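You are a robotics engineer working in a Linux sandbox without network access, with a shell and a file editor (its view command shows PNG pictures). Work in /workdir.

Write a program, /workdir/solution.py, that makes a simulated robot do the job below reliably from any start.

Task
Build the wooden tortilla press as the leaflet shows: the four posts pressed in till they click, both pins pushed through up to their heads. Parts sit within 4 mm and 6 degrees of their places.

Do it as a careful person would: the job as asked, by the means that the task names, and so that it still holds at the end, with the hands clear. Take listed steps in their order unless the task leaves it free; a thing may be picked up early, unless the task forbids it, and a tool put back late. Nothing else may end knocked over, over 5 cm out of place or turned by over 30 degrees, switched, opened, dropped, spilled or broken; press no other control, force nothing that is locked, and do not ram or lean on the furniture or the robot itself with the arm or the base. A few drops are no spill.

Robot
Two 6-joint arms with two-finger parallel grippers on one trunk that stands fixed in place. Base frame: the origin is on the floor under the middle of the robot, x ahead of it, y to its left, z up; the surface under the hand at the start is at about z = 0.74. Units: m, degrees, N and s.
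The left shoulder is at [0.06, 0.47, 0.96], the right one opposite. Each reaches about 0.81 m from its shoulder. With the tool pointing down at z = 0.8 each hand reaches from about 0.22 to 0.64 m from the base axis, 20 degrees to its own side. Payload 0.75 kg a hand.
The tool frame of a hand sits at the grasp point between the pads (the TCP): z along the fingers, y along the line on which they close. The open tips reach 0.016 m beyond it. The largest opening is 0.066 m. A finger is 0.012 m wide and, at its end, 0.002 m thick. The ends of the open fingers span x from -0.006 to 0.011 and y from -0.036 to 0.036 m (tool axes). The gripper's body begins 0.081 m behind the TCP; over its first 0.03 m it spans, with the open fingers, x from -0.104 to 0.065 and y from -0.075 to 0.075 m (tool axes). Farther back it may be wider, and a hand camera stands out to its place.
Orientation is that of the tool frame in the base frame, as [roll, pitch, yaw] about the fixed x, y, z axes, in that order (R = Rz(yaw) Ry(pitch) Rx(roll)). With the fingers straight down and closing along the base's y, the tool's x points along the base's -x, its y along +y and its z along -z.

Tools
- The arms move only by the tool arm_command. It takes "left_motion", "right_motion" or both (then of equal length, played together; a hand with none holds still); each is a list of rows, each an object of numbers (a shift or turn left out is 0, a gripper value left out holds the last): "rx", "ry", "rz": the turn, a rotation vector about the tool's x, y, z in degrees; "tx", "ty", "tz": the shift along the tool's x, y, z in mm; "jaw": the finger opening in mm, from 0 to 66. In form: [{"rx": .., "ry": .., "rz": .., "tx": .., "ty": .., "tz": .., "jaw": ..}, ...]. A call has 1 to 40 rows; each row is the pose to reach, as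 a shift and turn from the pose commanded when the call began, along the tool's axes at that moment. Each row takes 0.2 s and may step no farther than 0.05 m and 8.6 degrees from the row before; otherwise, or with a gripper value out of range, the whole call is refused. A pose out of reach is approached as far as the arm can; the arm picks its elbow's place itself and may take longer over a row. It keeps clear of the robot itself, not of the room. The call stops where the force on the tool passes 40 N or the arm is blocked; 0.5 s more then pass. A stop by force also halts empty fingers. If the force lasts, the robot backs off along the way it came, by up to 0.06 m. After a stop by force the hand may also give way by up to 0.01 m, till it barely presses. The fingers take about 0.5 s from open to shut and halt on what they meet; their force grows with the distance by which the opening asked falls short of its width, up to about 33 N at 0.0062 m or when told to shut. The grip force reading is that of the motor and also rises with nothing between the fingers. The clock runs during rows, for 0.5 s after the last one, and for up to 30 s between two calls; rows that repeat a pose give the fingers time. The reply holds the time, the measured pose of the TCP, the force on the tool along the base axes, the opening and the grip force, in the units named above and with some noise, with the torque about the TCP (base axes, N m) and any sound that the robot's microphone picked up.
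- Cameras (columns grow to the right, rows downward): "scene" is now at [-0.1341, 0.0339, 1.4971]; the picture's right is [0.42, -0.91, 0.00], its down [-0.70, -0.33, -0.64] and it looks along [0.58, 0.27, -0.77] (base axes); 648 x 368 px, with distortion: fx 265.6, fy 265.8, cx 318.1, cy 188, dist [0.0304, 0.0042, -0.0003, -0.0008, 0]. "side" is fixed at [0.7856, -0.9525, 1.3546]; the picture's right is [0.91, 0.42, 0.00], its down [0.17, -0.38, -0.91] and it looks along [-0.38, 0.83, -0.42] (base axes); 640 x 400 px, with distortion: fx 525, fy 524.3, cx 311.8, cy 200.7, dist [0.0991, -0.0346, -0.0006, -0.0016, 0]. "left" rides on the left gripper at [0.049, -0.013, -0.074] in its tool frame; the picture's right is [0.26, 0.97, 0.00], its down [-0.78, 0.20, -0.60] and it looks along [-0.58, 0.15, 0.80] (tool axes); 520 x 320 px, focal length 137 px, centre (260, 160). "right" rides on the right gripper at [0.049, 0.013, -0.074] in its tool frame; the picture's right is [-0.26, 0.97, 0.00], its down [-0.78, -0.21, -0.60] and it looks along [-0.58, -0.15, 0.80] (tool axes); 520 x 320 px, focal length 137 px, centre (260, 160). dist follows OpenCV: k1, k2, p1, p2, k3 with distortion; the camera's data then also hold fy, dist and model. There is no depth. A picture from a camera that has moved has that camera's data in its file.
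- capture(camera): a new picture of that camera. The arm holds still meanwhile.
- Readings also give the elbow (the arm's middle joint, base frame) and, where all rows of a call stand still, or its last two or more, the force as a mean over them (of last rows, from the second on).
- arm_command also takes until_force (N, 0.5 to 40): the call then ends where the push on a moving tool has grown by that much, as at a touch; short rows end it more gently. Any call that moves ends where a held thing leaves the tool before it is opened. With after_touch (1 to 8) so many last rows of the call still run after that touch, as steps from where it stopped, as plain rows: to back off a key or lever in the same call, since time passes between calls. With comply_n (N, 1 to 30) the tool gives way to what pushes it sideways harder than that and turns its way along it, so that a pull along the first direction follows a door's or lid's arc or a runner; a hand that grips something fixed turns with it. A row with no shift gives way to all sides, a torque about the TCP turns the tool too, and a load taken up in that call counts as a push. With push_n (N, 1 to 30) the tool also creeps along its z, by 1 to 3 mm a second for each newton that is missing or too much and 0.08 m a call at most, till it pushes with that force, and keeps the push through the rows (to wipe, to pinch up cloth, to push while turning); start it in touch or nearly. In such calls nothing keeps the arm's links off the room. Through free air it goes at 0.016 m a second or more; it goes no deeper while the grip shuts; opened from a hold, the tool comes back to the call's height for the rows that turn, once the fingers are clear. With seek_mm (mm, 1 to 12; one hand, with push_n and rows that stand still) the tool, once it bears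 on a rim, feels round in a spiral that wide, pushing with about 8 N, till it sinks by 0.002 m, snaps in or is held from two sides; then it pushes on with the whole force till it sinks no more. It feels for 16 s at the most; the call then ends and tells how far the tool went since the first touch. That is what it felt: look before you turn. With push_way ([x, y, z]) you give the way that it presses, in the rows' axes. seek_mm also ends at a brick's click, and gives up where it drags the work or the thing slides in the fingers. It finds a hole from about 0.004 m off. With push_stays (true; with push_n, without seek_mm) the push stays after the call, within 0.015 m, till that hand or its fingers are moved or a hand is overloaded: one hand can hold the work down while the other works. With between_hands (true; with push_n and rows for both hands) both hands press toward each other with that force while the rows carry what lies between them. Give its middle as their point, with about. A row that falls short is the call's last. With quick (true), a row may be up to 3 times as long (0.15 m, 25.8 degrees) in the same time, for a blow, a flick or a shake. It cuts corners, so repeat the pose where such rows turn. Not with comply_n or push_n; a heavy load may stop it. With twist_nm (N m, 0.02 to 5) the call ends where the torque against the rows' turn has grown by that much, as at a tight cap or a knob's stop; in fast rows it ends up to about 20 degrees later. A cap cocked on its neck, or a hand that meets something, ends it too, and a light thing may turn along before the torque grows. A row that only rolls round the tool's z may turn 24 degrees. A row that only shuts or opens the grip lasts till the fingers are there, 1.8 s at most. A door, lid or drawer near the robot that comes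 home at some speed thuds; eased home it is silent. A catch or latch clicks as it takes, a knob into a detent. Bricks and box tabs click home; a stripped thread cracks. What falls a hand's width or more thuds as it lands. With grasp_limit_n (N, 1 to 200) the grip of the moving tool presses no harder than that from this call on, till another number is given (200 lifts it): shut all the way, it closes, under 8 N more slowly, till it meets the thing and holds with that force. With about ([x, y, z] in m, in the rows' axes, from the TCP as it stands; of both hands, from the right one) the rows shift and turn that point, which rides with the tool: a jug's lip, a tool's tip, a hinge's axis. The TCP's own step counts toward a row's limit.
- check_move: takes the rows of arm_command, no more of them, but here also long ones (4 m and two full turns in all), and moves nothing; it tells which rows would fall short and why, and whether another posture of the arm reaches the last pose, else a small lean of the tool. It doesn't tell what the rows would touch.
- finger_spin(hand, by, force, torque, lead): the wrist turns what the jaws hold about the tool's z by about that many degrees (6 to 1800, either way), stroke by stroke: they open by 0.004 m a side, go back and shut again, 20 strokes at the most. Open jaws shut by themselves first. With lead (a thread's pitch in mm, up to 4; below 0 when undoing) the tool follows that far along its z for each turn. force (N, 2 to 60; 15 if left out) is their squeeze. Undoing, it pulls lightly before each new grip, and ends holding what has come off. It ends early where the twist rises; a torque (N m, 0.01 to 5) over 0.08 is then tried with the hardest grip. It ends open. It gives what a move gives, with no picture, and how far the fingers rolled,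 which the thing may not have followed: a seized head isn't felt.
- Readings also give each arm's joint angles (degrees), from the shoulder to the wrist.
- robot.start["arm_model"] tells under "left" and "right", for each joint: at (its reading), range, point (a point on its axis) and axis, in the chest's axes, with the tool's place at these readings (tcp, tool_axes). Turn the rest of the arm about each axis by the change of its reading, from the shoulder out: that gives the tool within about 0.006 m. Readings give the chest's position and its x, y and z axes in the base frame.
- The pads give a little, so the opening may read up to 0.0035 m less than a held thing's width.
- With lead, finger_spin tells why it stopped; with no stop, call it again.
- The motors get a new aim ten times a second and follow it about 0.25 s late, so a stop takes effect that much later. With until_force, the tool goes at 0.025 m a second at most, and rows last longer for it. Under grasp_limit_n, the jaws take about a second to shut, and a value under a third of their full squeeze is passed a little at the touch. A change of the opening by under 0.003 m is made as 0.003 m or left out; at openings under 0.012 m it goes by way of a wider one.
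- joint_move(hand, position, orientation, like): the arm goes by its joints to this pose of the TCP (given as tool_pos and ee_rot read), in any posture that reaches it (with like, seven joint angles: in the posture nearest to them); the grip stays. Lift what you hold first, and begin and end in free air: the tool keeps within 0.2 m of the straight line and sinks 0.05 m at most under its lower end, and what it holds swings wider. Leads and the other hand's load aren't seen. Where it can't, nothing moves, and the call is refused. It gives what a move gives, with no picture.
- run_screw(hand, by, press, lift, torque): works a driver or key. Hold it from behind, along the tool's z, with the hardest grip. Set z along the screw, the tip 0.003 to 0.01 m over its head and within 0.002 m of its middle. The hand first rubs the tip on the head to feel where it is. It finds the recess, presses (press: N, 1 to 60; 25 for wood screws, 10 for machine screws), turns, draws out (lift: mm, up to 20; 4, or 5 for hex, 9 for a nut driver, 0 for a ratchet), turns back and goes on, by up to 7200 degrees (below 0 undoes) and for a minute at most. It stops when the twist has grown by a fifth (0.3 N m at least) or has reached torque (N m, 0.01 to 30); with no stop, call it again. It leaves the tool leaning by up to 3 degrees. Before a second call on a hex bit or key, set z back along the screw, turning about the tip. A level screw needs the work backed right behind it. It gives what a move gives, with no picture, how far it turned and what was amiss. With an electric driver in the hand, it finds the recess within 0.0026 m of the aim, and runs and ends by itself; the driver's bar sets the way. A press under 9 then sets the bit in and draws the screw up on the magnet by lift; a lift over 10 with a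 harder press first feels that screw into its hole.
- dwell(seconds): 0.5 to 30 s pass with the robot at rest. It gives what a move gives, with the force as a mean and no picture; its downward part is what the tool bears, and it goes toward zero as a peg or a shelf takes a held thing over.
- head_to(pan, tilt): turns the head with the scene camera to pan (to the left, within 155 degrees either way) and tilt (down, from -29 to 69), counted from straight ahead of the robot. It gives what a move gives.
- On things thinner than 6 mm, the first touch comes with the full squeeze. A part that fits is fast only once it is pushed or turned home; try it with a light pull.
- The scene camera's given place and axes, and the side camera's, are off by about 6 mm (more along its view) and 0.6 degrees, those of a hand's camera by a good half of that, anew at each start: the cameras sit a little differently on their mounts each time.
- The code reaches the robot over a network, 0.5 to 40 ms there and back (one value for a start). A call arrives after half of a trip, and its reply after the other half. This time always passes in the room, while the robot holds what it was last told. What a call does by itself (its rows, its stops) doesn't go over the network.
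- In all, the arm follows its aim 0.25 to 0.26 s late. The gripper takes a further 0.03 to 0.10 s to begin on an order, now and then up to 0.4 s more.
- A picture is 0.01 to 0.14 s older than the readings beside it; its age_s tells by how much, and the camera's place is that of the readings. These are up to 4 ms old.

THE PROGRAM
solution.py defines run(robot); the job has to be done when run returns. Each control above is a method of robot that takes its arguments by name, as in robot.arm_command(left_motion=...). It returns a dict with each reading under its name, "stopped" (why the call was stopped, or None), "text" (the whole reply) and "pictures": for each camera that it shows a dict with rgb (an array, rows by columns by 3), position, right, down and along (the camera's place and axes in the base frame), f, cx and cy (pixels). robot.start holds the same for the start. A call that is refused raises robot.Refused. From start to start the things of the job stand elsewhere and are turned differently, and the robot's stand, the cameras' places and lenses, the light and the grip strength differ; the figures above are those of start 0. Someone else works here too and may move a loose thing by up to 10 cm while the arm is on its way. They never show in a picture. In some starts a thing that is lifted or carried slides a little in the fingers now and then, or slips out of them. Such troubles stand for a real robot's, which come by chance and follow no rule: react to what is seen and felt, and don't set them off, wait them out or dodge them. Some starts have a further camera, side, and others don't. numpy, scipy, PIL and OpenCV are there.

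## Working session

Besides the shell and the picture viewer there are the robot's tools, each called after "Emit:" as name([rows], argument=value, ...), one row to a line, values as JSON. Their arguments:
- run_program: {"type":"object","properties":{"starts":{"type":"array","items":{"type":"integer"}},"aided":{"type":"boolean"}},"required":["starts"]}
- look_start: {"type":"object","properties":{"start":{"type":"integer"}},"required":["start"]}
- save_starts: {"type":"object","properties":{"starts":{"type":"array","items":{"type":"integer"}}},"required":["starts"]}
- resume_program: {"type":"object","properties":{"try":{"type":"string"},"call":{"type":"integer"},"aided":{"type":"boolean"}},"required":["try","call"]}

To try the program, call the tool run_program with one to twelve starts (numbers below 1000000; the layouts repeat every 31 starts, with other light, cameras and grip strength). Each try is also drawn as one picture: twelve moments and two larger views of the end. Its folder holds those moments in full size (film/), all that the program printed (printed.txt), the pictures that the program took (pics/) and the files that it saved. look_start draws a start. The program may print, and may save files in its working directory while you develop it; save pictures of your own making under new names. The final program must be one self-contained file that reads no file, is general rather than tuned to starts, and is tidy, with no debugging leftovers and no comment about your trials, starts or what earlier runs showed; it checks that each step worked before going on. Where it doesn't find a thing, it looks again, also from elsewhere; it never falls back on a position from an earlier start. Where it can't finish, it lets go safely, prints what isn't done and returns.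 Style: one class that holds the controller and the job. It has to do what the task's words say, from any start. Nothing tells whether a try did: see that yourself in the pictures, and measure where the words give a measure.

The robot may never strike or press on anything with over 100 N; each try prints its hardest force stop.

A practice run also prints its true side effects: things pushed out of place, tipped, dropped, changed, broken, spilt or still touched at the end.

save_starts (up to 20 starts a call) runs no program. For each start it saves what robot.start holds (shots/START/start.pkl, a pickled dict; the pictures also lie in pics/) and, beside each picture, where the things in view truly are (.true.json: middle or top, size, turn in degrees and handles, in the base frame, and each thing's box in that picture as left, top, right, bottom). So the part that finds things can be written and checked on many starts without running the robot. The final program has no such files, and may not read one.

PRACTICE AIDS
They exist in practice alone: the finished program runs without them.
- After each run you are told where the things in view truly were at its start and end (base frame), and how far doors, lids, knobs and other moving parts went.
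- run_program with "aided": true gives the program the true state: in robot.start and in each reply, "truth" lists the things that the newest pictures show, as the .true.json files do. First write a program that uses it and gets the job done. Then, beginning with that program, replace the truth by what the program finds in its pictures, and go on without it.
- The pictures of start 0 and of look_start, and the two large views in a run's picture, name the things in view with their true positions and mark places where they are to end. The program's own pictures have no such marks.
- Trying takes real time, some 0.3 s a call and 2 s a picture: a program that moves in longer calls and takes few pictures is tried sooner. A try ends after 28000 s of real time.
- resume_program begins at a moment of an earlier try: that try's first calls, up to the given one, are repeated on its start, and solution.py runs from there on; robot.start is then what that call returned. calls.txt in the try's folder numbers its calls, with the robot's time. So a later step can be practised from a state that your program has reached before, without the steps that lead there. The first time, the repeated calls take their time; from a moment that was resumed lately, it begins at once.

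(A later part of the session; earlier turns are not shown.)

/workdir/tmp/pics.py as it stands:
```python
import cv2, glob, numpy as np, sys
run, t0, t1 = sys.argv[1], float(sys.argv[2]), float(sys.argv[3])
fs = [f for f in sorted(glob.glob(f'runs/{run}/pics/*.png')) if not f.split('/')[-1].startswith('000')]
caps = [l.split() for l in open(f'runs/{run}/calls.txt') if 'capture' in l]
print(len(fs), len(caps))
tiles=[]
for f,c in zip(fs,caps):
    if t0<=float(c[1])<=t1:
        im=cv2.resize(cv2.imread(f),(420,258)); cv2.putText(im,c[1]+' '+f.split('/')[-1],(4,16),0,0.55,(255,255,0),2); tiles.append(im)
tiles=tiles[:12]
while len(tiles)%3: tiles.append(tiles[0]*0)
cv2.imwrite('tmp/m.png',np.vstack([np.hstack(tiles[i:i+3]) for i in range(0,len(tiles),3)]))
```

Emit:
run_program(starts=[310,311,312,313,314,315,316,317,318,319,320,321], aided=false)

```text
start 310: the program ran to its end; ended at 692 s after 512 calls; force stops 0; side effects: none; picture: runs/032_start310/film.png
truly, at the start (base frame, m): press base middle [0.358, 0.222, 0.751], turned 93.0 degrees; top plate middle [0.314, 0.518, 0.763], turned -85.0 degrees; pressure block middle [0.628, -0.161, 0.757], turned 95.0 degrees; press lever middle [0.594, 0.592, 0.752], turned -154.0 degrees; steel pin middle [0.256, -0.053, 0.764], turned -90.0 degrees; steel pin middle [0.255, -0.125, 0.764], turned -90.0 degrees; short post middle [0.466, 0.045, 0.747], turned 132.0 degrees; short post middle [0.358, -0.144, 0.747], turned -112.0 degrees; tall post middle [0.527, 0.063, 0.747], turned -158.0 degrees; tall post middle [0.402, 0.036, 0.747], turned -48.0 degrees; slotted board middle [0.47, -0.09, 0.75], turned -90.0 degrees; pin rest middle [0.26, -0.089, 0.752], turned -90.0 degrees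; leaflet middle [0.717, 0.184, 0.873], turned -87.0 degrees
truly, at the end (base frame, m): press base middle [0.356, 0.222, 0.751], turned 93.0 degrees; top plate middle [0.356, 0.206, 0.785], turned 93.0 degrees; pressure block middle [0.355, 0.222, 0.813], turned -87.0 degrees; press lever middle [0.357, 0.213, 0.841], turned 94.0 degrees; steel pin middle [0.362, 0.121, 0.792], turned 93.0 degrees; steel pin middle [0.35, 0.323, 0.842], turned 94.0 degrees; short post middle [0.338, 0.119, 0.777], turned 93.0 degrees; short post middle [0.385, 0.122, 0.777], turned 93.0 degrees; tall post middle [0.326, 0.322, 0.802], turned 94.0 degrees; tall post middle [0.373, 0.325, 0.802], turned -87.0 degrees
Setback at the pressure block: block not where expected.
The tortilla press is built.

start 311: the program ran to its end; ended at 733 s after 559 calls; force stops 0; side effects: none; picture: runs/032_start311/film.png
truly, at the start (base frame, m): press base middle [0.5, 0.086, 0.751], turned -96.0 degrees; top plate middle [0.364, 0.383, 0.763], turned -78.0 degrees; pressure block middle [0.621, -0.254, 0.757], turned 95.0 degrees; press lever middle [0.612, 0.391, 0.752], turned 92.0 degrees; steel pin middle [0.362, -0.132, 0.764], turned -88.0 degrees; steel pin middle [0.364, -0.203, 0.764], turned -88.0 degrees; short post middle [0.312, -0.296, 0.747], turned -105.0 degrees; short post middle [0.314, 0.153, 0.747], turned -91.0 degrees; tall post middle [0.407, -0.339, 0.747], turned -29.0 degrees; tall post middle [0.609, -0.362, 0.747], turned -90.0 degrees; pin rest middle [0.368, -0.167, 0.752], turned -88.0 degrees; slotted board middle [0.52, -0.19, 0.75], turned -90.0 degrees; leaflet middle [0.748, 0.059, 0.873], turned -92.0 degrees
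truly, at the end (base frame, m): press base middle [0.509, 0.088, 0.751], turned -93.0 degrees; top plate middle [0.51, 0.105, 0.785], turned -93.0 degrees; pressure block middle [0.509, 0.089, 0.813], turned 87.0 degrees; press lever middle [0.51, 0.098, 0.841], turned -93.0 degrees; steel pin middle [0.513, 0.19, 0.793], turned -93.0 degrees; steel pin middle [0.504, -0.013, 0.842], turned -93.0 degrees; short post middle [0.49, 0.191, 0.777], turned -93.0 degrees; short post middle [0.537, 0.189, 0.777], turned -93.0 degrees; tall post middle [0.481, -0.012, 0.802], turned 87.0 degrees; tall post middle [0.528, -0.014, 0.802], turned -92.0 degrees
Setback at the red post 1: the tall post has slipped.
The tortilla press is built.

start 312: the program ran to its end; ended at 650 s after 480 calls; force stops 0; side effects: none; picture: runs/032_start312/film.png
truly, at the start (base frame, m): press base middle [0.334, 0.203, 0.751], turned -90.0 degrees; top plate middle [0.28, 0.506, 0.763], turned -98.0 degrees; pressure block middle [0.509, 0.143, 0.757], turned -77.0 degrees; press lever middle [0.445, 0.536, 0.752], turned -108.0 degrees; steel pin middle [0.266, -0.006, 0.764], turned -96.0 degrees; steel pin middle [0.258, -0.078, 0.764], turned -96.0 degrees; short post middle [0.502, 0.237, 0.747], turned -83.0 degrees; short post middle [0.565, -0.09, 0.747], turned 13.0 degrees; tall post middle [0.276, -0.182, 0.747], turned -132.0 degrees; tall post middle [0.418, 0.047, 0.747], turned 83.0 degrees; pin rest middle [0.267, -0.043, 0.752], turned -96.0 degrees; slotted board middle [0.42, -0.09, 0.75], turned -90.0 degrees; leaflet middle [0.685, 0.2, 0.873], turned -97.0 degrees
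truly, at the end (base frame, m): press base middle [0.342, 0.206, 0.751], turned -87.0 degrees; top plate middle [0.341, 0.222, 0.785], turned -88.0 degrees; pressure block middle [0.341, 0.206, 0.813], turned -88.0 degrees; press lever middle [0.341, 0.215, 0.841], turned -87.0 degrees; steel pin middle [0.337, 0.307, 0.793], turned -87.0 degrees; steel pin middle [0.346, 0.104, 0.842], turned -87.0 degrees; short post middle [0.361, 0.308, 0.777], turned 93.0 degrees; short post middle [0.314, 0.306, 0.777], turned -87.0 degrees; tall post middle [0.323, 0.103, 0.802], turned 93.0 degrees; tall post middle [0.37, 0.106, 0.802], turned 93.0 degrees
The tortilla press is built.

start 313: the program ran to its end; ended at 675 s after 483 calls; force stops 0; side effects: none; picture: runs/032_start313/film.png
truly, at the start (base frame, m): press base middle [0.31, 0.132, 0.751], turned -95.0 degrees; top plate middle [0.322, 0.435, 0.763], turned 11.0 degrees; pressure block middle [0.276, -0.287, 0.757], turned -12.0 degrees; press lever middle [0.545, 0.386, 0.752], turned 58.0 degrees; steel pin middle [0.249, -0.069, 0.764], turned -73.0 degrees; steel pin middle [0.27, -0.137, 0.764], turned -73.0 degrees; short post middle [0.492, 0.196, 0.747], turned -50.0 degrees; short post middle [0.514, 0.063, 0.747], turned 4.0 degrees; tall post middle [0.513, -0.146, 0.747], turned -177.0 degrees; tall post middle [0.401, -0.308, 0.747], turned -87.0 degrees; pin rest middle [0.265, -0.101, 0.752], turned -73.0 degrees; slotted board middle [0.42, -0.14, 0.75], turned -90.0 degrees
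truly, at the end (base frame, m): press base middle [0.312, 0.133, 0.751], turned -94.0 degrees; top plate middle [0.314, 0.148, 0.785], turned -94.0 degrees; pressure block middle [0.313, 0.132, 0.813], turned -94.0 degrees; press lever middle [0.313, 0.142, 0.841], turned -94.0 degrees; steel pin middle [0.319, 0.234, 0.793], turned -94.0 degrees; steel pin middle [0.305, 0.032, 0.842], turned -94.0 degrees; short post middle [0.296, 0.236, 0.777], turned -94.0 degrees; short post middle [0.343, 0.232, 0.777], turned 86.0 degrees; tall post middle [0.328, 0.03, 0.802], turned -94.0 degrees; tall post middle [0.281, 0.033, 0.802], turned 86.0 degrees
The tortilla press is built.

start 314: the program ran to its end; ended at 683 s after 495 calls; force stops 0; side effects: none; picture: runs/032_start314/film.png
truly, at the start (base frame, m): press base middle [0.4, 0.055, 0.751], turned -90.0 degrees; top plate middle [0.377, 0.414, 0.763], turned 175.0 degrees; pressure block middle [0.7, -0.331, 0.757], turned 146.0 degrees; press lever middle [0.615, 0.356, 0.752], turned 64.0 degrees; steel pin middle [0.285, -0.172, 0.764], turned -95.0 degrees; steel pin middle [0.279, -0.244, 0.764], turned -95.0 degrees; short post middle [0.584, 0.147, 0.747], turned 136.0 degrees; short post middle [0.579, -0.385, 0.747], turned -102.0 degrees; tall post middle [0.405, -0.374, 0.747], turned -24.0 degrees; tall post middle [0.433, -0.207, 0.747], turned 3.0 degrees; slotted board middle [0.52, -0.24, 0.75], turned -90.0 degrees; pin rest middle [0.287, -0.209, 0.752], turned -95.0 degrees; leaflet middle [0.743, -0.025, 0.873], turned -94.0 degrees
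truly, at the end (base frame, m): press base middle [0.402, 0.055, 0.751], turned -91.0 degrees; top plate middle [0.402, 0.07, 0.785], turned -91.0 degrees; pressure block middle [0.402, 0.055, 0.813], turned 89.0 degrees; press lever middle [0.402, 0.063, 0.841], turned -91.0 degrees; steel pin middle [0.404, 0.156, 0.792], turned -91.0 degrees; steel pin middle [0.401, -0.047, 0.841], turned -91.0 degrees; short post middle [0.427, 0.156, 0.777], turned -91.0 degrees; short post middle [0.38, 0.156, 0.777], turned 89.0 degrees; tall post middle [0.377, -0.047, 0.802], turned -91.0 degrees; tall post middle [0.424, -0.047, 0.802], turned -91.0 degrees
The tortilla press is built.

start 315: the program ran to its end; ended at 629 s after 469 calls; force stops 0; side effects: none; picture: runs/032_start315/film.png
truly, at the start (base frame, m): press base middle [0.361, 0.235, 0.751], turned -100.0 degrees; top plate middle [0.289, 0.522, 0.763], turned -88.0 degrees; pressure block middle [0.449, -0.255, 0.757], turned 12.0 degrees; press lever middle [0.562, 0.519, 0.752], turned -125.0 degrees; steel pin middle [0.287, -0.04, 0.764], turned -95.0 degrees; steel pin middle [0.281, -0.112, 0.764], turned -95.0 degrees; short post middle [0.237, -0.189, 0.747], turned -86.0 degrees; short post middle [0.535, -0.237, 0.747], turned 158.0 degrees; tall post middle [0.567, -0.005, 0.747], turned 173.0 degrees; tall post middle [0.503, 0.05, 0.747], turned -68.0 degrees; pin rest middle [0.289, -0.076, 0.752], turned -95.0 degrees; slotted board middle [0.47, -0.09, 0.75], turned -90.0 degrees
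truly, at the end (base frame, m): press base middle [0.362, 0.234, 0.751], turned -100.0 degrees; top plate middle [0.365, 0.249, 0.785], turned -100.0 degrees; pressure block middle [0.363, 0.234, 0.813], turned 80.0 degrees; press lever middle [0.363, 0.243, 0.841], turned -99.0 degrees; steel pin middle [0.379, 0.334, 0.792], turned -100.0 degrees; steel pin middle [0.345, 0.134, 0.842], turned -100.0 degrees; short post middle [0.403, 0.33, 0.777], turned 80.0 degrees; short post middle [0.356, 0.338, 0.777], turned 80.0 degrees; tall post middle [0.368, 0.13, 0.802], turned -100.0 degrees; tall post middle [0.322, 0.138, 0.802], turned 80.0 degrees
The tortilla press is built.

start 316: the program ran to its end; ended at 754 s after 557 calls; force stops 0; side effects: none; picture: runs/032_start316/film.png
truly, at the start (base frame, m): press base middle [0.446, 0.178, 0.751], turned 90.0 degrees; top plate middle [0.368, 0.468, 0.763], turned -107.0 degrees; pressure block middle [0.583, 0.038, 0.757], turned -91.0 degrees; press lever middle [0.631, 0.412, 0.752], turned -146.0 degrees; steel pin middle [0.282, -0.064, 0.764], turned -86.0 degrees; steel pin middle [0.287, -0.136, 0.764], turned -86.0 degrees; short post middle [0.28, 0.171, 0.747], turned 26.0 degrees; short post middle [0.616, -0.112, 0.747], turned 175.0 degrees; tall post middle [0.614, 0.145, 0.747], turned 171.0 degrees; tall post middle [0.38, -0.228, 0.747], turned 162.0 degrees; pin rest middle [0.29, -0.1, 0.752], turned -86.0 degrees; slotted board middle [0.52, -0.14, 0.75], turned -90.0 degrees; leaflet middle [0.756, 0.091, 0.873], turned -89.0 degrees
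truly, at the end (base frame, m): press base middle [0.442, 0.18, 0.751], turned 90.0 degrees; top plate middle [0.443, 0.165, 0.785], turned 90.0 degrees; pressure block middle [0.442, 0.18, 0.813], turned 90.0 degrees; press lever middle [0.443, 0.171, 0.841], turned 91.0 degrees; steel pin middle [0.443, 0.079, 0.792], turned 90.0 degrees; steel pin middle [0.442, 0.282, 0.842], turned 90.0 degrees; short post middle [0.467, 0.079, 0.777], turned -89.0 degrees; short post middle [0.42, 0.079, 0.777], turned -90.0 degrees; tall post middle [0.418, 0.282, 0.802], turned -89.0 degrees; tall post middle [0.465, 0.282, 0.802], turned 91.0 degrees
Setback at the green post 2: the arm fell short of its path.
The tortilla press is built.

start 317: the program ran to its end; ended at 577 s after 440 calls; force stops 0; side effects: none; picture: runs/032_start317/film.png
truly, at the start (base frame, m): press base middle [0.402, 0.11, 0.751], turned -8.0 degrees; top plate middle [0.337, 0.412, 0.763], turned 110.0 degrees; pressure block middle [0.541, -0.058, 0.757], turned -175.0 degrees; press lever middle [0.625, 0.383, 0.752], turned -55.0 degrees; steel pin middle [0.286, -0.046, 0.764], turned -89.0 degrees; steel pin middle [0.288, -0.118, 0.764], turned -89.0 degrees; short post middle [0.378, -0.215, 0.747], turned 172.0 degrees; short post middle [0.309, -0.25, 0.747], turned 74.0 degrees; tall post middle [0.557, -0.199, 0.747], turned 10.0 degrees; tall post middle [0.542, -0.341, 0.747], turned 105.0 degrees; pin rest middle [0.292, -0.082, 0.752], turned -89.0 degrees; slotted board middle [0.47, -0.19, 0.75], turned -90.0 degrees
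truly, at the end (base frame, m): press base middle [0.404, 0.115, 0.751], turned -7.0 degrees; top plate middle [0.388, 0.116, 0.785], turned -7.0 degrees; pressure block middle [0.403, 0.114, 0.813], turned 173.0 degrees; press lever middle [0.395, 0.116, 0.841], turned -6.0 degrees; steel pin middle [0.303, 0.127, 0.793], turned -7.0 degrees; steel pin middle [0.505, 0.103, 0.842], turned -7.0 degrees; short post middle [0.306, 0.15, 0.777], turned 173.0 degrees; short post middle [0.3, 0.104, 0.777], turned 173.0 degrees; tall post middle [0.508, 0.126, 0.802], turned -6.0 degrees; tall post middle [0.502, 0.079, 0.802], turned 173.0 degrees
The tortilla press is built.

start 318: the program ran to its end; ended at 614 s after 454 calls; force stops 0; side effects: none; picture: runs/032_start318/film.png
truly, at the start (base frame, m): press base middle [0.364, 0.187, 0.751], turned -109.0 degrees; top plate middle [0.311, 0.512, 0.763], turned -94.0 degrees; pressure block middle [0.388, -0.159, 0.757], turned -84.0 degrees; press lever middle [0.595, 0.476, 0.752], turned 139.0 degrees; steel pin middle [0.299, -0.026, 0.764], turned -119.0 degrees; steel pin middle [0.264, -0.088, 0.764], turned -119.0 degrees; short post middle [0.325, -0.248, 0.747], turned -143.0 degrees; short post middle [0.537, 0.104, 0.747], turned -179.0 degrees; tall post middle [0.555, 0.265, 0.747], turned 127.0 degrees; tall post middle [0.611, -0.111, 0.747], turned 94.0 degrees; pin rest middle [0.286, -0.06, 0.752], turned -119.0 degrees; slotted board middle [0.485, -0.123, 0.75], turned -97.0 degrees
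truly, at the end (base frame, m): press base middle [0.367, 0.186, 0.751], turned -109.0 degrees; top plate middle [0.373, 0.2, 0.785], turned -109.0 degrees; pressure block middle [0.368, 0.186, 0.813], turned -109.0 degrees; press lever middle [0.37, 0.195, 0.841], turned -109.0 degrees; steel pin middle [0.401, 0.281, 0.792], turned -109.0 degrees; steel pin middle [0.334, 0.09, 0.842], turned -109.0 degrees; short post middle [0.379, 0.289, 0.777], turned 71.0 degrees; short post middle [0.423, 0.274, 0.777], turned -109.0 degrees; tall post middle [0.356, 0.082, 0.802], turned 70.0 degrees; tall post middle [0.312, 0.098, 0.802], turned 71.0 degrees
The tortilla press is built.

start 319: the program ran to its end; ended at 664 s after 508 calls; force stops 0; side effects: none; picture: runs/032_start319/film.png
truly, at the start (base frame, m): press base middle [0.376, 0.224, 0.751], turned 159.0 degrees; top plate middle [0.317, 0.514, 0.763], turned -91.0 degrees; pressure block middle [0.287, -0.203, 0.757], turned 45.0 degrees; press lever middle [0.614, 0.476, 0.752], turned 104.0 degrees; steel pin middle [0.278, -0.027, 0.764], turned -106.0 degrees; steel pin middle [0.259, -0.096, 0.764], turned -106.0 degrees; short post middle [0.384, -0.085, 0.747], turned 3.0 degrees; short post middle [0.426, -0.254, 0.747], turned 147.0 degrees; tall post middle [0.559, 0.034, 0.747], turned -180.0 degrees; tall post middle [0.49, 0.051, 0.747], turned 113.0 degrees; pin rest middle [0.273, -0.062, 0.752], turned -106.0 degrees; slotted board middle [0.47, -0.09, 0.75], turned -90.0 degrees
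truly, at the end (base frame, m): press base middle [0.375, 0.221, 0.751], turned 158.0 degrees; top plate middle [0.389, 0.214, 0.785], turned 158.0 degrees; pressure block middle [0.375, 0.22, 0.813], turned 158.0 degrees; press lever middle [0.384, 0.218, 0.841], turned 158.0 degrees; steel pin middle [0.469, 0.183, 0.793], turned 158.0 degrees; steel pin middle [0.281, 0.259, 0.842], turned 158.0 degrees; short post middle [0.46, 0.161, 0.777], turned 158.0 degrees; short post middle [0.478, 0.205, 0.777], turned 159.0 degrees; tall post middle [0.272, 0.237, 0.802], turned 158.0 degrees; tall post middle [0.289, 0.281, 0.802], turned 159.0 degrees
Setback at the red post 2: no room to grip the tall post.
The tortilla press is built.

start 320: the program ran to its end; ended at 655 s after 471 calls; force stops 0; side effects: none; picture: runs/032_start320/film.png
truly, at the start (base frame, m): press base middle [0.437, 0.165, 0.751], turned 5.0 degrees; top plate middle [0.427, 0.447, 0.763], turned -91.0 degrees; pressure block middle [0.559, 0.027, 0.757], turned 174.0 degrees; press lever middle [0.642, 0.44, 0.752], turned 115.0 degrees; steel pin middle [0.272, -0.173, 0.764], turned -87.0 degrees; steel pin middle [0.276, -0.245, 0.764], turned -87.0 degrees; short post middle [0.439, -0.048, 0.747], turned -48.0 degrees; short post middle [0.241, 0.057, 0.747], turned -58.0 degrees; tall post middle [0.346, -0.052, 0.747], turned -146.0 degrees; tall post middle [0.445, -0.004, 0.747], turned 116.0 degrees; pin rest middle [0.279, -0.209, 0.752], turned -87.0 degrees; slotted board middle [0.47, -0.19, 0.75], turned -90.0 degrees; leaflet middle [0.734, 0.072, 0.873], turned -86.0 degrees
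truly, at the end (base frame, m): press base middle [0.437, 0.167, 0.751], turned 5.0 degrees; top plate middle [0.42, 0.166, 0.785], turned 5.0 degrees; pressure block middle [0.436, 0.167, 0.813], turned -176.0 degrees; press lever middle [0.427, 0.167, 0.841], turned 5.0 degrees; steel pin middle [0.335, 0.158, 0.793], turned 5.0 degrees; steel pin middle [0.538, 0.175, 0.841], turned -175.0 degrees; short post middle [0.334, 0.181, 0.777], turned 5.0 degrees; short post middle [0.338, 0.134, 0.777], turned -175.0 degrees; tall post middle [0.54, 0.152, 0.802], turned 5.0 degrees; tall post middle [0.536, 0.199, 0.802], turned -175.0 degrees
The tortilla press is built.

start 321: the program ran to its end; ended at 674 s after 500 calls; force stops 0; side effects: none; picture: runs/032_start321/film.png
truly, at the start (base frame, m): press base middle [0.344, 0.134, 0.751], turned -91.0 degrees; top plate middle [0.332, 0.505, 0.763], turned 111.0 degrees; pressure block middle [0.367, -0.284, 0.755], turned -65.0 degrees; press lever middle [0.573, 0.285, 0.752], turned -87.0 degrees; steel pin middle [0.253, -0.108, 0.764], turned -66.0 degrees; steel pin middle [0.281, -0.174, 0.764], turned -66.0 degrees; short post middle [0.51, 0.076, 0.747], turned 93.0 degrees; short post middle [0.62, -0.283, 0.747], turned 46.0 degrees; tall post middle [0.596, -0.177, 0.747], turned -161.0 degrees; tall post middle [0.282, -0.286, 0.747], turned -68.0 degrees; slotted board middle [0.47, -0.19, 0.75], turned -90.0 degrees; pin rest middle [0.272, -0.139, 0.752], turned -66.0 degrees; leaflet middle [0.732, 0.13, 0.873], turned -87.0 degrees
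truly, at the end (base frame, m): press base middle [0.343, 0.136, 0.751], turned -91.0 degrees; top plate middle [0.344, 0.152, 0.785], turned -91.0 degrees; pressure block middle [0.343, 0.137, 0.813], turned -91.0 degrees; press lever middle [0.345, 0.145, 0.841], turned -91.0 degrees; steel pin middle [0.345, 0.238, 0.793], turned -91.0 degrees; steel pin middle [0.342, 0.034, 0.841], turned -91.0 degrees; short post middle [0.368, 0.237, 0.777], turned 89.0 degrees; short post middle [0.321, 0.238, 0.777], turned 89.0 degrees; tall post middle [0.366, 0.034, 0.802], turned -91.0 degrees; tall post middle [0.319, 0.035, 0.802], turned -91.0 degrees
The tortilla press is built.
```

```bash
cd /workdir
cat > tmp/ends_032.txt <<'EOF'
310|356 222 751 93|356 206 785 93|355 222 813 -87|357 213 841 94|362 121 792 93|350 323 842 94|338 119 777 93|385 122 777 93|326 322 802 94|373 325 802 -87
311|509 88 751 -93|510 105 785 -93|509 89 813 87|510 98 841 -93|513 190 793 -93|504 -13 842 -93|490 191 777 -93|537 189 777 -93|481 -12 802 87|528 -14 802 -92
312|342 206 751 -87|341 222 785 -88|341 206 813 -88|341 215 841 -87|337 307 793 -87|346 104 842 -87|361 308 777 93|314 306 777 -87|323 103 802 93|370 106 802 93
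313|312 133 751 -94|314 148 785 -94|313 132 813 -94|313 142 841 -94|319 234 793 -94|305 32 842 -94|296 236 777 -94|343 232 777 86|328 30 802 -94|281 33 802 86
314|402 55 751 -91|402 70 785 -91|402 55 813 89|402 63 841 -91|404 156 792 -91|401 -47 841 -91|427 156 777 -91|380 156 777 89|377 -47 802 -91|424 -47 802 -91
315|362 234 751 -100|365 249 785 -100|363 234 813 80|363 243 841 -99|379 334 792 -100|345 134 842 -100|403 330 777 80|356 338 777 80|368 130 802 -100|322 138 802 80
316|442 180 751 90|443 165 785 90|442 180 813 90|443 171 841 91|443 79 792 90|442 282 842 90|467 79 777 -89|420 79 777 -90|418 282 802 -89|465 282 802 91
317|404 115 751 -7|388 116 785 -7|403 114 813 173|395 116 841 -6|303 127 793 -7|505 103 842 -7|306 150 777 173|300 104 777 173|508 126 802 -6|502 79 802 173
318|367 186 751 -109|373 200 785 -109|368 186 813 -109|370 195 841 -109|401 281 792 -109|334 90 842 -109|379 289 777 71|423 274 777 -109|356 82 802 70|312 98 802 71
319|375 221 751 158|389 214 785 158|375 220 813 158|384 218 841 158|469 183 793 158|281 259 842 158|460 161 777 158|478 205 777 159|272 237 802 158|289 281 802 159
320|437 167 751 5|420 166 785 5|436 167 813 -176|427 167 841 5|335 158 793 5|538 175 841 -175|334 181 777 5|338 134 777 -175|540 152 802 5|536 199 802 -175
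321|343 136 751 -91|344 152 785 -91|343 137 813 -91|345 145 841 -91|345 238 793 -91|342 34 841 -91|368 237 777 89|321 238 777 89|366 34 802 -91|319 35 802 -91
EOF
./py dev/ends.py tmp/ends_032.txt
```

```text
310 worst 1.5 mm (pin) worst 1 deg pin axial [-1.0, 0.4]
311 worst 1.7 mm (pin) worst 1 deg pin axial [-1.6, -0.0]
312 worst 1.7 mm (pin) worst 1 deg pin axial [-0.0, -1.6]
313 worst 1.4 mm (block) worst 0 deg pin axial [-0.4, -0.2]
314 worst 1.6 mm (lever) worst 0 deg pin axial [-0.1, 0.5]
315 worst 1.4 mm (pin) worst 1 deg pin axial [-0.9, 0.3]
316 worst 1.8 mm (pin) worst 1 deg pin axial [-1.3, -0.3]
317 worst 1.4 mm (block) worst 1 deg pin axial [-0.7, 0.1]
318 worst 1.6 mm (pin) worst 1 deg pin axial [0.9, -0.2]
319 worst 1.2 mm (plate) worst 1 deg pin axial [-0.3, -0.3]
320 worst 1.6 mm (pin) worst 1 deg pin axial [-0.4, -1.1]
321 worst 2.1 mm (lever) worst 0 deg pin axial [-0.1, 0.5]
```

Emit:
run_program(starts=[322,323,324,325,326,327,328,329,330,331,332,333], aided=false)

```text
start 322: the program ran to its end; ended at 642 s after 490 calls; force stops 0; side effects: none; picture: runs/033_start322/film.png
truly, at the start (base frame, m): press base middle [0.343, 0.104, 0.751], turned -87.0 degrees; top plate middle [0.33, 0.453, 0.763], turned -8.0 degrees; pressure block middle [0.338, -0.339, 0.757], turned 129.0 degrees; press lever middle [0.502, 0.362, 0.752], turned -94.0 degrees; steel pin middle [0.339, -0.097, 0.764], turned -89.0 degrees; steel pin middle [0.34, -0.168, 0.764], turned -89.0 degrees; short post middle [0.595, -0.15, 0.747], turned -129.0 degrees; short post middle [0.672, -0.187, 0.747], turned -89.0 degrees; tall post middle [0.53, 0.174, 0.747], turned 132.0 degrees; tall post middle [0.281, -0.225, 0.747],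 turned -122.0 degrees; pin rest middle [0.344, -0.132, 0.752], turned -89.0 degrees; slotted board middle [0.47, -0.19, 0.75], turned -90.0 degrees
truly, at the end (base frame, m): press base middle [0.345, 0.104, 0.751], turned -88.0 degrees; top plate middle [0.345, 0.12, 0.785], turned -88.0 degrees; pressure block middle [0.345, 0.105, 0.813], turned -88.0 degrees; press lever middle [0.345, 0.114, 0.841], turned -88.0 degrees; steel pin middle [0.349, 0.003, 0.841], turned -88.0 degrees; steel pin middle [0.341, 0.206, 0.792], turned -88.0 degrees; short post middle [0.317, 0.205, 0.777], turned 93.0 degrees; short post middle [0.364, 0.207, 0.777], turned 92.0 degrees; tall post middle [0.326, 0.002, 0.802], turned -87.0 degrees; tall post middle [0.373, 0.004, 0.802], turned -88.0 degrees
The tortilla press is built.

start 323: the program ran to its end; ended at 582 s after 462 calls; force stops 0; side effects: none; picture: runs/033_start323/film.png
truly, at the start (base frame, m): press base middle [0.412, 0.281, 0.751], turned 173.0 degrees; top plate middle [0.365, 0.552, 0.763], turned 108.0 degrees; pressure block middle [0.384, -0.042, 0.757], turned -94.0 degrees; press lever middle [0.549, 0.567, 0.752], turned -85.0 degrees; steel pin middle [0.305, 0.066, 0.764], turned -90.0 degrees; steel pin middle [0.305, -0.006, 0.764], turned -90.0 degrees; short post middle [0.274, -0.094, 0.747], turned -122.0 degrees; short post middle [0.588, -0.082, 0.747], turned 156.0 degrees; tall post middle [0.352, 0.143, 0.747], turned 66.0 degrees; tall post middle [0.367, -0.173, 0.747], turned 164.0 degrees; pin rest middle [0.31, 0.03, 0.752], turned -90.0 degrees; slotted board middle [0.47, 0.01, 0.75], turned -90.0 degrees
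truly, at the end (base frame, m): press base middle [0.411, 0.279, 0.751], turned 174.0 degrees; top plate middle [0.426, 0.277, 0.785], turned 173.0 degrees; pressure block middle [0.41, 0.279, 0.813], turned -7.0 degrees; press lever middle [0.42, 0.278, 0.841], turned 174.0 degrees; steel pin middle [0.512, 0.268, 0.793], turned 173.0 degrees; steel pin middle [0.311, 0.29, 0.842], turned 174.0 degrees; short post middle [0.515, 0.291, 0.777], turned 174.0 degrees; short post middle [0.509, 0.244, 0.777], turned 173.0 degrees; tall post middle [0.308, 0.267, 0.802], turned -7.0 degrees; tall post middle [0.313, 0.314, 0.802], turned 174.0 degrees
The tortilla press is built.

start 324: the program ran to its end; ended at 1262 s after 894 calls; force stops 2, the hardest at 52 N; side effects: none; picture: runs/033_start324/film.png
truly, at the start (base frame, m): press base middle [0.359, 0.101, 0.751], turned -90.0 degrees; top plate middle [0.331, 0.391, 0.763], turned -76.0 degrees; pressure block middle [0.385, -0.128, 0.757], turned 91.0 degrees; press lever middle [0.592, 0.404, 0.752], turned -154.0 degrees; steel pin middle [0.298, -0.091, 0.764], turned -102.0 degrees; steel pin middle [0.283, -0.161, 0.764], turned -102.0 degrees; short post middle [0.562, 0.158, 0.747], turned -176.0 degrees; short post middle [0.58, -0.226, 0.747], turned -136.0 degrees; tall post middle [0.509, 0.029, 0.747], turned -146.0 degrees; tall post middle [0.316, -0.275, 0.747], turned 78.0 degrees; pin rest middle [0.295, -0.127, 0.752], turned -102.0 degrees; slotted board middle [0.495, -0.238, 0.75], turned -81.0 degrees
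truly, at the end (base frame, m): press base middle [0.359, 0.102, 0.751], turned -91.0 degrees; top plate middle [0.36, 0.117, 0.785], turned -91.0 degrees; pressure block middle [0.349, 0.112, 0.825], turned -89.0 degrees; press lever middle [0.356, -0.027, 0.798], turned -93.0 degrees; steel pin middle [0.36, 0.203, 0.793], turned -91.0 degrees; steel pin middle [0.283, -0.161, 0.764], turned -102.0 degrees; short post middle [0.384, 0.203, 0.777], turned 90.0 degrees; short post middle [0.337, 0.204, 0.777], turned -91.0 degrees; tall post middle [0.381, 0.0, 0.802], turned -91.0 degrees; tall post middle [0.334, 0.001, 0.802], turned 89.0 degrees
Setback at the red post 1: tall post not where expected.
Setback at the pressure block: the block has slipped.
Setback at the lever: stopped in row 4 (left hand): the force on the tool passed its limit at 42 N (the readings are from after the stop); the commanded pose is now the measured one.
Setback at the lever: stopped in row 7 (left hand): the force on the tool passed its limit at 52 N (the readings are from after the stop); the commanded pose is now the measured one.
Setback at the lever: a pose is out of reach.
Setback at the lever: the lever has not stayed in its place.
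Setback at the lever: the lever is nowhere to be seen.
Setback at the lever: the lever is nowhere to be seen.
Setback at the lever: the lever is nowhere to be seen.
Setback at the lever: lever not where expected.
Not done: lever, pin of the lever.

start 325: the program ran to its end; ended at 766 s after 571 calls; force stops 0; side effects: none; picture: runs/033_start325/film.png
truly, at the start (base frame, m): press base middle [0.387, 0.191, 0.751], turned -89.0 degrees; top plate middle [0.374, 0.47, 0.763], turned -73.0 degrees; pressure block middle [0.626, -0.234, 0.757], turned -139.0 degrees; press lever middle [0.577, 0.52, 0.752], turned 84.0 degrees; steel pin middle [0.311, -0.013, 0.764], turned -69.0 degrees; steel pin middle [0.336, -0.08, 0.764], turned -69.0 degrees; short post middle [0.568, 0.247, 0.747], turned -72.0 degrees; short post middle [0.598, -0.02, 0.747], turned 176.0 degrees; tall post middle [0.506, -0.271, 0.747], turned -139.0 degrees; tall post middle [0.343, -0.194, 0.747], turned -132.0 degrees; pin rest middle [0.328, -0.045, 0.752], turned -69.0 degrees; slotted board middle [0.52, -0.09, 0.75], turned -90.0 degrees
truly, at the end (base frame, m): press base middle [0.389, 0.191, 0.751], turned -90.0 degrees; top plate middle [0.39, 0.207, 0.785], turned -90.0 degrees; pressure block middle [0.39, 0.191, 0.813], turned -90.0 degrees; press lever middle [0.389, 0.2, 0.841], turned -90.0 degrees; steel pin middle [0.389, 0.293, 0.792], turned -90.0 degrees; steel pin middle [0.389, 0.09, 0.842], turned -90.0 degrees; short post middle [0.366, 0.293, 0.777], turned -90.0 degrees; short post middle [0.413, 0.293, 0.777], turned -90.0 degrees; tall post middle [0.412, 0.09, 0.802], turned -90.0 degrees; tall post middle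 [0.365, 0.09, 0.802], turned -90.0 degrees
Setback at the green post 1: short post not where expected.
The tortilla press is built.

start 326: the program ran to its end; ended at 632 s after 469 calls; force stops 0; side effects: none; picture: runs/033_start326/film.png
truly, at the start (base frame, m): press base middle [0.379, 0.094, 0.751], turned -93.0 degrees; top plate middle [0.292, 0.378, 0.763], turned -91.0 degrees; pressure block middle [0.582, -0.27, 0.757], turned -64.0 degrees; press lever middle [0.604, 0.415, 0.752], turned 165.0 degrees; steel pin middle [0.266, -0.138, 0.764], turned -62.0 degrees; steel pin middle [0.3, -0.201, 0.764], turned -62.0 degrees; short post middle [0.391, -0.139, 0.747], turned 1.0 degrees; short post middle [0.526, 0.109, 0.747], turned 167.0 degrees; tall post middle [0.576, -0.105, 0.747], turned 177.0 degrees; tall post middle [0.285, -0.38, 0.747], turned 174.0 degrees; pin rest middle [0.287, -0.167, 0.752], turned -62.0 degrees; slotted board middle [0.47, -0.19, 0.75], turned -90.0 degrees; leaflet middle [0.729, 0.032, 0.873], turned -85.0 degrees
truly, at the end (base frame, m): press base middle [0.38, 0.094, 0.751], turned -93.0 degrees; top plate middle [0.381, 0.108, 0.785], turned -93.0 degrees; pressure block middle [0.38, 0.093, 0.813], turned -93.0 degrees; press lever middle [0.38, 0.103, 0.841], turned -92.0 degrees; steel pin middle [0.386, 0.195, 0.793], turned -93.0 degrees; steel pin middle [0.375, -0.008, 0.842], turned -93.0 degrees; short post middle [0.362, 0.196, 0.777], turned 87.0 degrees; short post middle [0.409, 0.194, 0.777], turned -93.0 degrees; tall post middle [0.398, -0.009, 0.802], turned 87.0 degrees; tall post middle [0.351, -0.006, 0.802], turned -93.0 degrees
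The tortilla press is built.

start 327: the program ran to its end; ended at 690 s after 528 calls; force stops 0; side effects: none; picture: runs/033_start327/film.png
truly, at the start (base frame, m): press base middle [0.429, 0.159, 0.751], turned 144.0 degrees; top plate middle [0.355, 0.458, 0.763], turned -103.0 degrees; pressure block middle [0.655, -0.21, 0.757], turned 111.0 degrees; press lever middle [0.674, 0.498, 0.752], turned -24.0 degrees; steel pin middle [0.331, -0.091, 0.764], turned -75.0 degrees; steel pin middle [0.35, -0.16, 0.764], turned -75.0 degrees; short post middle [0.442, -0.074, 0.747], turned 178.0 degrees; short post middle [0.608, -0.09, 0.747], turned -17.0 degrees; tall post middle [0.387, -0.309, 0.747], turned 113.0 degrees; tall post middle [0.373, -0.208, 0.755], turned 114.0 degrees; pin rest middle [0.345, -0.124, 0.752], turned -75.0 degrees; slotted board middle [0.52, -0.14, 0.75], turned -90.0 degrees; leaflet middle [0.784, 0.074, 0.873], turned -83.0 degrees
truly, at the end (base frame, m): press base middle [0.427, 0.159, 0.751], turned 143.0 degrees; top plate middle [0.439, 0.149, 0.785], turned 143.0 degrees; pressure block middle [0.427, 0.158, 0.813], turned 143.0 degrees; press lever middle [0.434, 0.153, 0.841], turned 143.0 degrees; steel pin middle [0.508, 0.098, 0.792], turned 143.0 degrees; steel pin middle [0.346, 0.22, 0.841], turned 143.0 degrees; short post middle [0.522, 0.117, 0.777], turned 143.0 degrees; short post middle [0.494, 0.079, 0.777], turned 143.0 degrees; tall post middle [0.36, 0.238, 0.802], turned 143.0 degrees; tall post middle [0.332, 0.201, 0.802], turned -37.0 degrees
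The tortilla press is built.

start 328: the program ran to its end; ended at 647 s after 485 calls; force stops 0; side effects: none; picture: runs/033_start328/film.png
truly, at the start (base frame, m): press base middle [0.534, 0.204, 0.751], turned 164.0 degrees; top plate middle [0.405, 0.53, 0.763], turned -78.0 degrees; pressure block middle [0.612, -0.278, 0.755], turned -69.0 degrees; press lever middle [0.612, 0.528, 0.752], turned 69.0 degrees; steel pin middle [0.364, 0.011, 0.764], turned -100.0 degrees; steel pin middle [0.351, -0.06, 0.764], turned -100.0 degrees; short post middle [0.335, 0.309, 0.747], turned -93.0 degrees; short post middle [0.492, -0.017, 0.747], turned -177.0 degrees; tall post middle [0.404, -0.16, 0.747], turned 105.0 degrees; tall post middle [0.519, -0.254, 0.747], turned 67.0 degrees; pin rest middle [0.362, -0.025, 0.752], turned -100.0 degrees; slotted board middle [0.57, -0.09, 0.75], turned -90.0 degrees
truly, at the end (base frame, m): press base middle [0.53, 0.197, 0.751], turned 161.0 degrees; top plate middle [0.544, 0.192, 0.785], turned 161.0 degrees; pressure block middle [0.529, 0.197, 0.813], turned -19.0 degrees; press lever middle [0.539, 0.194, 0.841], turned 162.0 degrees; steel pin middle [0.626, 0.165, 0.793], turned 161.0 degrees; steel pin middle [0.433, 0.229, 0.842], turned 162.0 degrees; short post middle [0.619, 0.142, 0.777], turned 162.0 degrees; short post middle [0.633, 0.187, 0.777], turned 161.0 degrees; tall post middle [0.426, 0.207, 0.802], turned 161.0 degrees; tall post middle [0.441, 0.251, 0.802], turned 162.0 degrees
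The tortilla press is built.

start 329: the program ran to its end; ended at 649 s after 493 calls; force stops 0; side effects: none; picture: runs/033_start329/film.png
truly, at the start (base frame, m): press base middle [0.347, 0.329, 0.751], turned 65.0 degrees; top plate middle [0.38, 0.63, 0.763], turned -119.0 degrees; pressure block middle [0.6, 0.052, 0.757], turned 57.0 degrees; press lever middle [0.562, 0.549, 0.752], turned -87.0 degrees; steel pin middle [0.285, 0.06, 0.764], turned -89.0 degrees; steel pin middle [0.287, -0.012, 0.764], turned -89.0 degrees; short post middle [0.356, -0.087, 0.747], turned -74.0 degrees; short post middle [0.552, 0.356, 0.747], turned -169.0 degrees; tall post middle [0.286, 0.135, 0.747], turned 90.0 degrees; tall post middle [0.25, -0.071, 0.747], turned 28.0 degrees; pin rest middle [0.291, 0.024, 0.752], turned -89.0 degrees; slotted board middle [0.47, 0.01, 0.75], turned -90.0 degrees; leaflet middle [0.721, 0.378, 0.873], turned -85.0 degrees
truly, at the end (base frame, m): press base middle [0.339, 0.333, 0.751], turned 62.0 degrees; top plate middle [0.332, 0.319, 0.785], turned 62.0 degrees; pressure block middle [0.339, 0.333, 0.813], turned -118.0 degrees; press lever middle [0.335, 0.325, 0.841], turned 62.0 degrees; steel pin middle [0.387, 0.422, 0.842], turned 62.0 degrees; steel pin middle [0.292, 0.243, 0.792], turned 62.0 degrees; short post middle [0.312, 0.232, 0.777], turned 62.0 degrees; short post middle [0.271, 0.255, 0.777], turned -118.0 degrees; tall post middle [0.366, 0.434, 0.802], turned -118.0 degrees; tall post middle [0.408, 0.411, 0.802], turned -117.0 degrees
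The tortilla press is built.

start 330: the program ran to its end; ended at 734 s after 535 calls; force stops 0; side effects: none; picture: runs/033_start330/film.png
truly, at the start (base frame, m): press base middle [0.471, 0.28, 0.751], turned 9.0 degrees; top plate middle [0.382, 0.558, 0.763], turned -83.0 degrees; pressure block middle [0.44, -0.108, 0.76], turned -7.0 degrees; press lever middle [0.546, 0.666, 0.752], turned 100.0 degrees; steel pin middle [0.33, -0.019, 0.764], turned -106.0 degrees; steel pin middle [0.311, -0.088, 0.764], turned -106.0 degrees; short post middle [0.532, 0.114, 0.747], turned 177.0 degrees; short post middle [0.368, 0.095, 0.747], turned -101.0 degrees; tall post middle [0.331, 0.133, 0.747], turned 79.0 degrees; tall post middle [0.6, 0.117, 0.747], turned 132.0 degrees; pin rest middle [0.325, -0.055, 0.752], turned -106.0 degrees; slotted board middle [0.52, -0.04, 0.75], turned -90.0 degrees; leaflet middle [0.784, 0.261, 0.873], turned -88.0 degrees
truly, at the end (base frame, m): press base middle [0.47, 0.281, 0.751], turned 8.0 degrees; top plate middle [0.455, 0.28, 0.785], turned 8.0 degrees; pressure block middle [0.47, 0.282, 0.813], turned 8.0 degrees; press lever middle [0.46, 0.28, 0.841], turned 9.0 degrees; steel pin middle [0.37, 0.266, 0.792], turned 8.0 degrees; steel pin middle [0.57, 0.297, 0.841], turned 9.0 degrees; short post middle [0.366, 0.29, 0.777], turned -171.0 degrees; short post middle [0.373, 0.243, 0.777], turned -172.0 degrees; tall post middle [0.574, 0.273, 0.802], turned -171.0 degrees; tall post middle [0.567, 0.32, 0.802], turned 9.0 degrees
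The tortilla press is built.

start 331: the program ran to its end; ended at 739 s after 538 calls; force stops 0; side effects: none; picture: runs/033_start331/film.png
truly, at the start (base frame, m): press base middle [0.44, 0.2, 0.751], turned -90.0 degrees; top plate middle [0.403, 0.487, 0.763], turned 77.0 degrees; pressure block middle [0.575, -0.185, 0.759], turned -9.0 degrees; press lever middle [0.584, 0.292, 0.752], turned 80.0 degrees; steel pin middle [0.283, -0.051, 0.764], turned -87.0 degrees; steel pin middle [0.287, -0.122, 0.764], turned -87.0 degrees; short post middle [0.312, 0.276, 0.747], turned -80.0 degrees; short post middle [0.604, -0.006, 0.747], turned -117.0 degrees; tall post middle [0.604, 0.094, 0.747], turned -5.0 degrees; tall post middle [0.615, -0.08, 0.747], turned -9.0 degrees; pin rest middle [0.29, -0.086, 0.752], turned -87.0 degrees; slotted board middle [0.487, -0.071, 0.75], turned -89.0 degrees
truly, at the end (base frame, m): press base middle [0.441, 0.199, 0.751], turned -90.0 degrees; top plate middle [0.441, 0.215, 0.785], turned -90.0 degrees; pressure block middle [0.441, 0.2, 0.813], turned -90.0 degrees; press lever middle [0.441, 0.208, 0.841], turned -90.0 degrees; steel pin middle [0.441, 0.301, 0.792], turned -90.0 degrees; steel pin middle [0.442, 0.098, 0.841], turned -90.0 degrees; short post middle [0.417, 0.301, 0.777], turned 90.0 degrees; short post middle [0.464, 0.301, 0.777], turned 90.0 degrees; tall post middle [0.418, 0.098, 0.802], turned -90.0 degrees; tall post middle [0.465, 0.098, 0.802], turned 91.0 degrees
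The tortilla press is built.

start 332: the program ran to its end; ended at 666 s after 489 calls; force stops 0; side effects: none; picture: runs/033_start332/film.png
truly, at the start (base frame, m): press base middle [0.51, 0.171, 0.751], turned 90.0 degrees; top plate middle [0.379, 0.488, 0.763], turned -164.0 degrees; pressure block middle [0.547, -0.26, 0.757], turned 170.0 degrees; press lever middle [0.662, 0.582, 0.752], turned -108.0 degrees; steel pin middle [0.323, -0.038, 0.764], turned -79.0 degrees; steel pin middle [0.337, -0.109, 0.764], turned -79.0 degrees; short post middle [0.55, 0.356, 0.747], turned -138.0 degrees; short post middle [0.325, 0.099, 0.747], turned -33.0 degrees; tall post middle [0.416, -0.158, 0.747], turned -177.0 degrees; tall post middle [0.683, -0.175, 0.747], turned 155.0 degrees; pin rest middle [0.335, -0.073, 0.752], turned -79.0 degrees; leaflet middle [0.748, 0.18, 0.873], turned -94.0 degrees; slotted board middle [0.52, -0.09, 0.75], turned -90.0 degrees
truly, at the end (base frame, m): press base middle [0.507, 0.172, 0.751], turned 90.0 degrees; top plate middle [0.507, 0.157, 0.785], turned 90.0 degrees; pressure block middle [0.507, 0.172, 0.813], turned -90.0 degrees; press lever middle [0.506, 0.162, 0.841], turned 90.0 degrees; steel pin middle [0.508, 0.07, 0.793], turned 90.0 degrees; steel pin middle [0.507, 0.273, 0.841], turned 90.0 degrees; short post middle [0.484, 0.07, 0.777], turned 90.0 degrees; short post middle [0.531, 0.07, 0.777], turned -89.0 degrees; tall post middle [0.53, 0.273, 0.802], turned -89.0 degrees; tall post middle [0.483, 0.273, 0.802], turned 91.0 degrees
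Setback at the red post 1: tall post not where expected.
The tortilla press is built.

start 333: the program ran to its end; ended at 638 s after 515 calls; force stops 0; side effects: none; picture: runs/033_start333/film.png
truly, at the start (base frame, m): press base middle [0.412, 0.182, 0.751], turned -93.0 degrees; top plate middle [0.344, 0.45, 0.763], turned -83.0 degrees; pressure block middle [0.386, -0.329, 0.757], turned -152.0 degrees; press lever middle [0.597, 0.468, 0.752], turned 89.0 degrees; steel pin middle [0.317, -0.079, 0.764], turned -92.0 degrees; steel pin middle [0.315, -0.15, 0.764], turned -92.0 degrees; short post middle [0.381, -0.23, 0.747], turned 83.0 degrees; short post middle [0.594, 0.061, 0.747], turned -116.0 degrees; tall post middle [0.461, -0.008, 0.747], turned -88.0 degrees; tall post middle [0.662, -0.257, 0.747], turned -72.0 degrees; slotted board middle [0.52, -0.14, 0.75], turned -90.0 degrees; pin rest middle [0.321, -0.115, 0.752], turned -92.0 degrees
truly, at the end (base frame, m): press base middle [0.413, 0.182, 0.751], turned -93.0 degrees; top plate middle [0.413, 0.197, 0.785], turned -93.0 degrees; pressure block middle [0.413, 0.182, 0.813], turned -92.0 degrees; press lever middle [0.413, 0.191, 0.841], turned -92.0 degrees; steel pin middle [0.417, 0.283, 0.792], turned -93.0 degrees; steel pin middle [0.408, 0.08, 0.842], turned -93.0 degrees; short post middle [0.394, 0.284, 0.777], turned 87.0 degrees; short post middle [0.441, 0.282, 0.777], turned -93.0 degrees; tall post middle [0.431, 0.079, 0.802], turned -93.0 degrees; tall post middle [0.384, 0.081, 0.802], turned -93.0 degrees
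The tortilla press is built.
```

```bash
cd /workdir
mkdir -p keep && cp -r runs/033_start324 keep/ && ls runs/033_start324/pics | wc -l
```

```text
546
```

View /workdir/runs/033_start324/film.png

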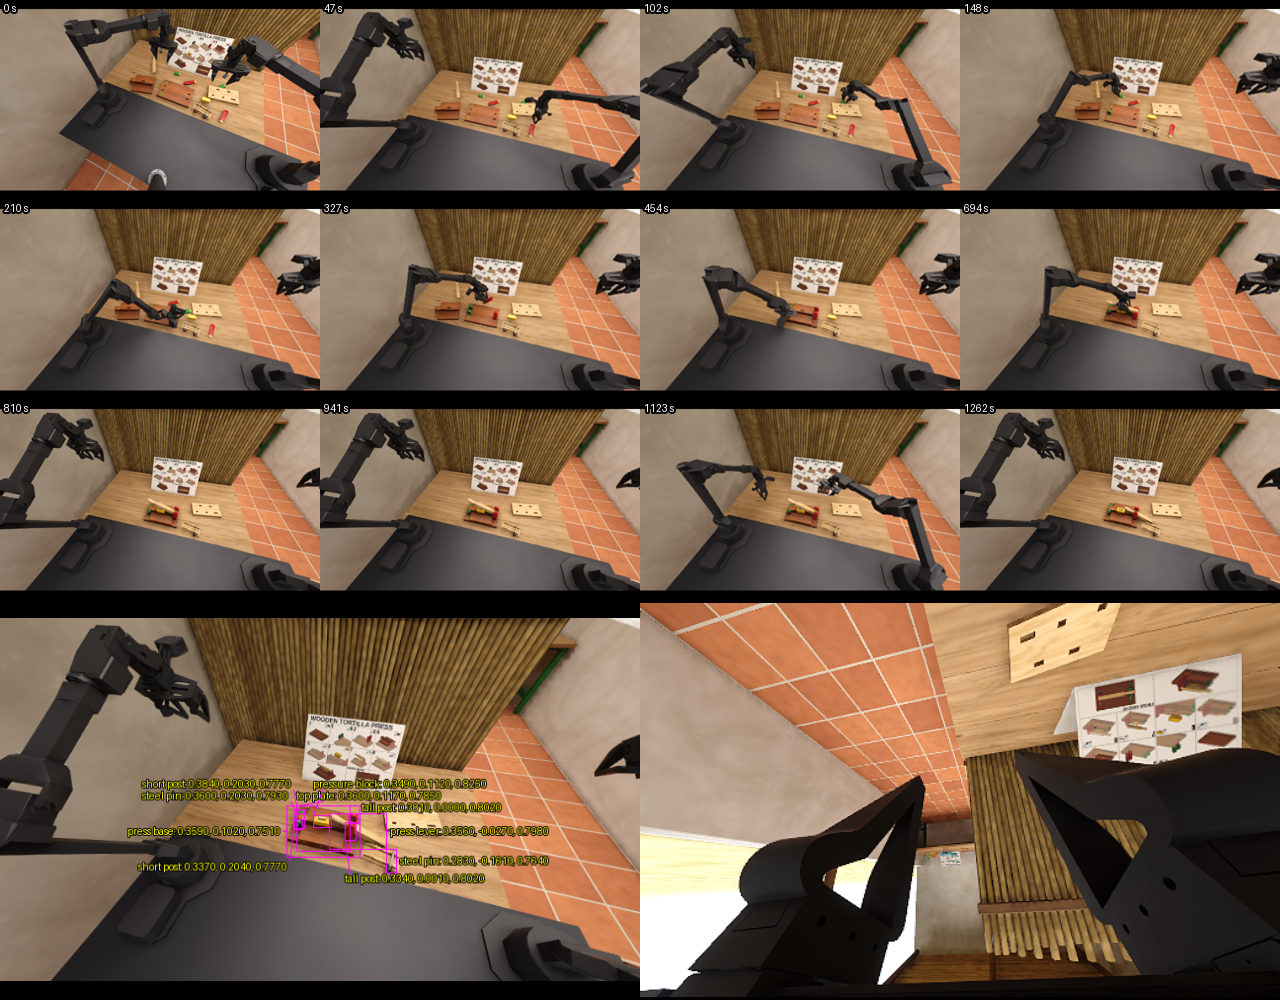

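```bash
cd /workdir && grep capture runs/033_start324/calls.txt | awk '$2>=490 && $2<=760 {printf "%s:%s ", $1, $2}'; ./py tmp/pics.py 033_start324 575 650
```

```text
371:491.2 373:493.1 375:496.1 378:504.4 380:505.7 386:511.2 388:514.1 390:515.4 393:517.4 400:529.4 402:534.0 404:535.2 410:541.5 412:545.4 414:546.7 418:549.7 424:553.9 430:558.2 436:562.2 442:571.7 444:574.9 447:577.1 460:589.3 466:598.0 468:602.6 470:604.0 480:612.4 486:617.1 492:621.4 505:636.9 507:640.6 510:643.0 521:653.6 524:656.2 530:665.9 532:669.6 535:672.0 548:684.4 553:688.9 559:699.6 562:708.7 564:710.1 574:718.9 580:723.6 586:728.3 599:744.2 602:751.7 604:753.0 269 269
```

```bash
cd /workdir && ./py tmp/pics.py 033_start324 504 562 && cp tmp/m.png tmp/m1.png && ./py tmp/pics.py 033_start324 562 645
```

```text
269 269
269 269
```

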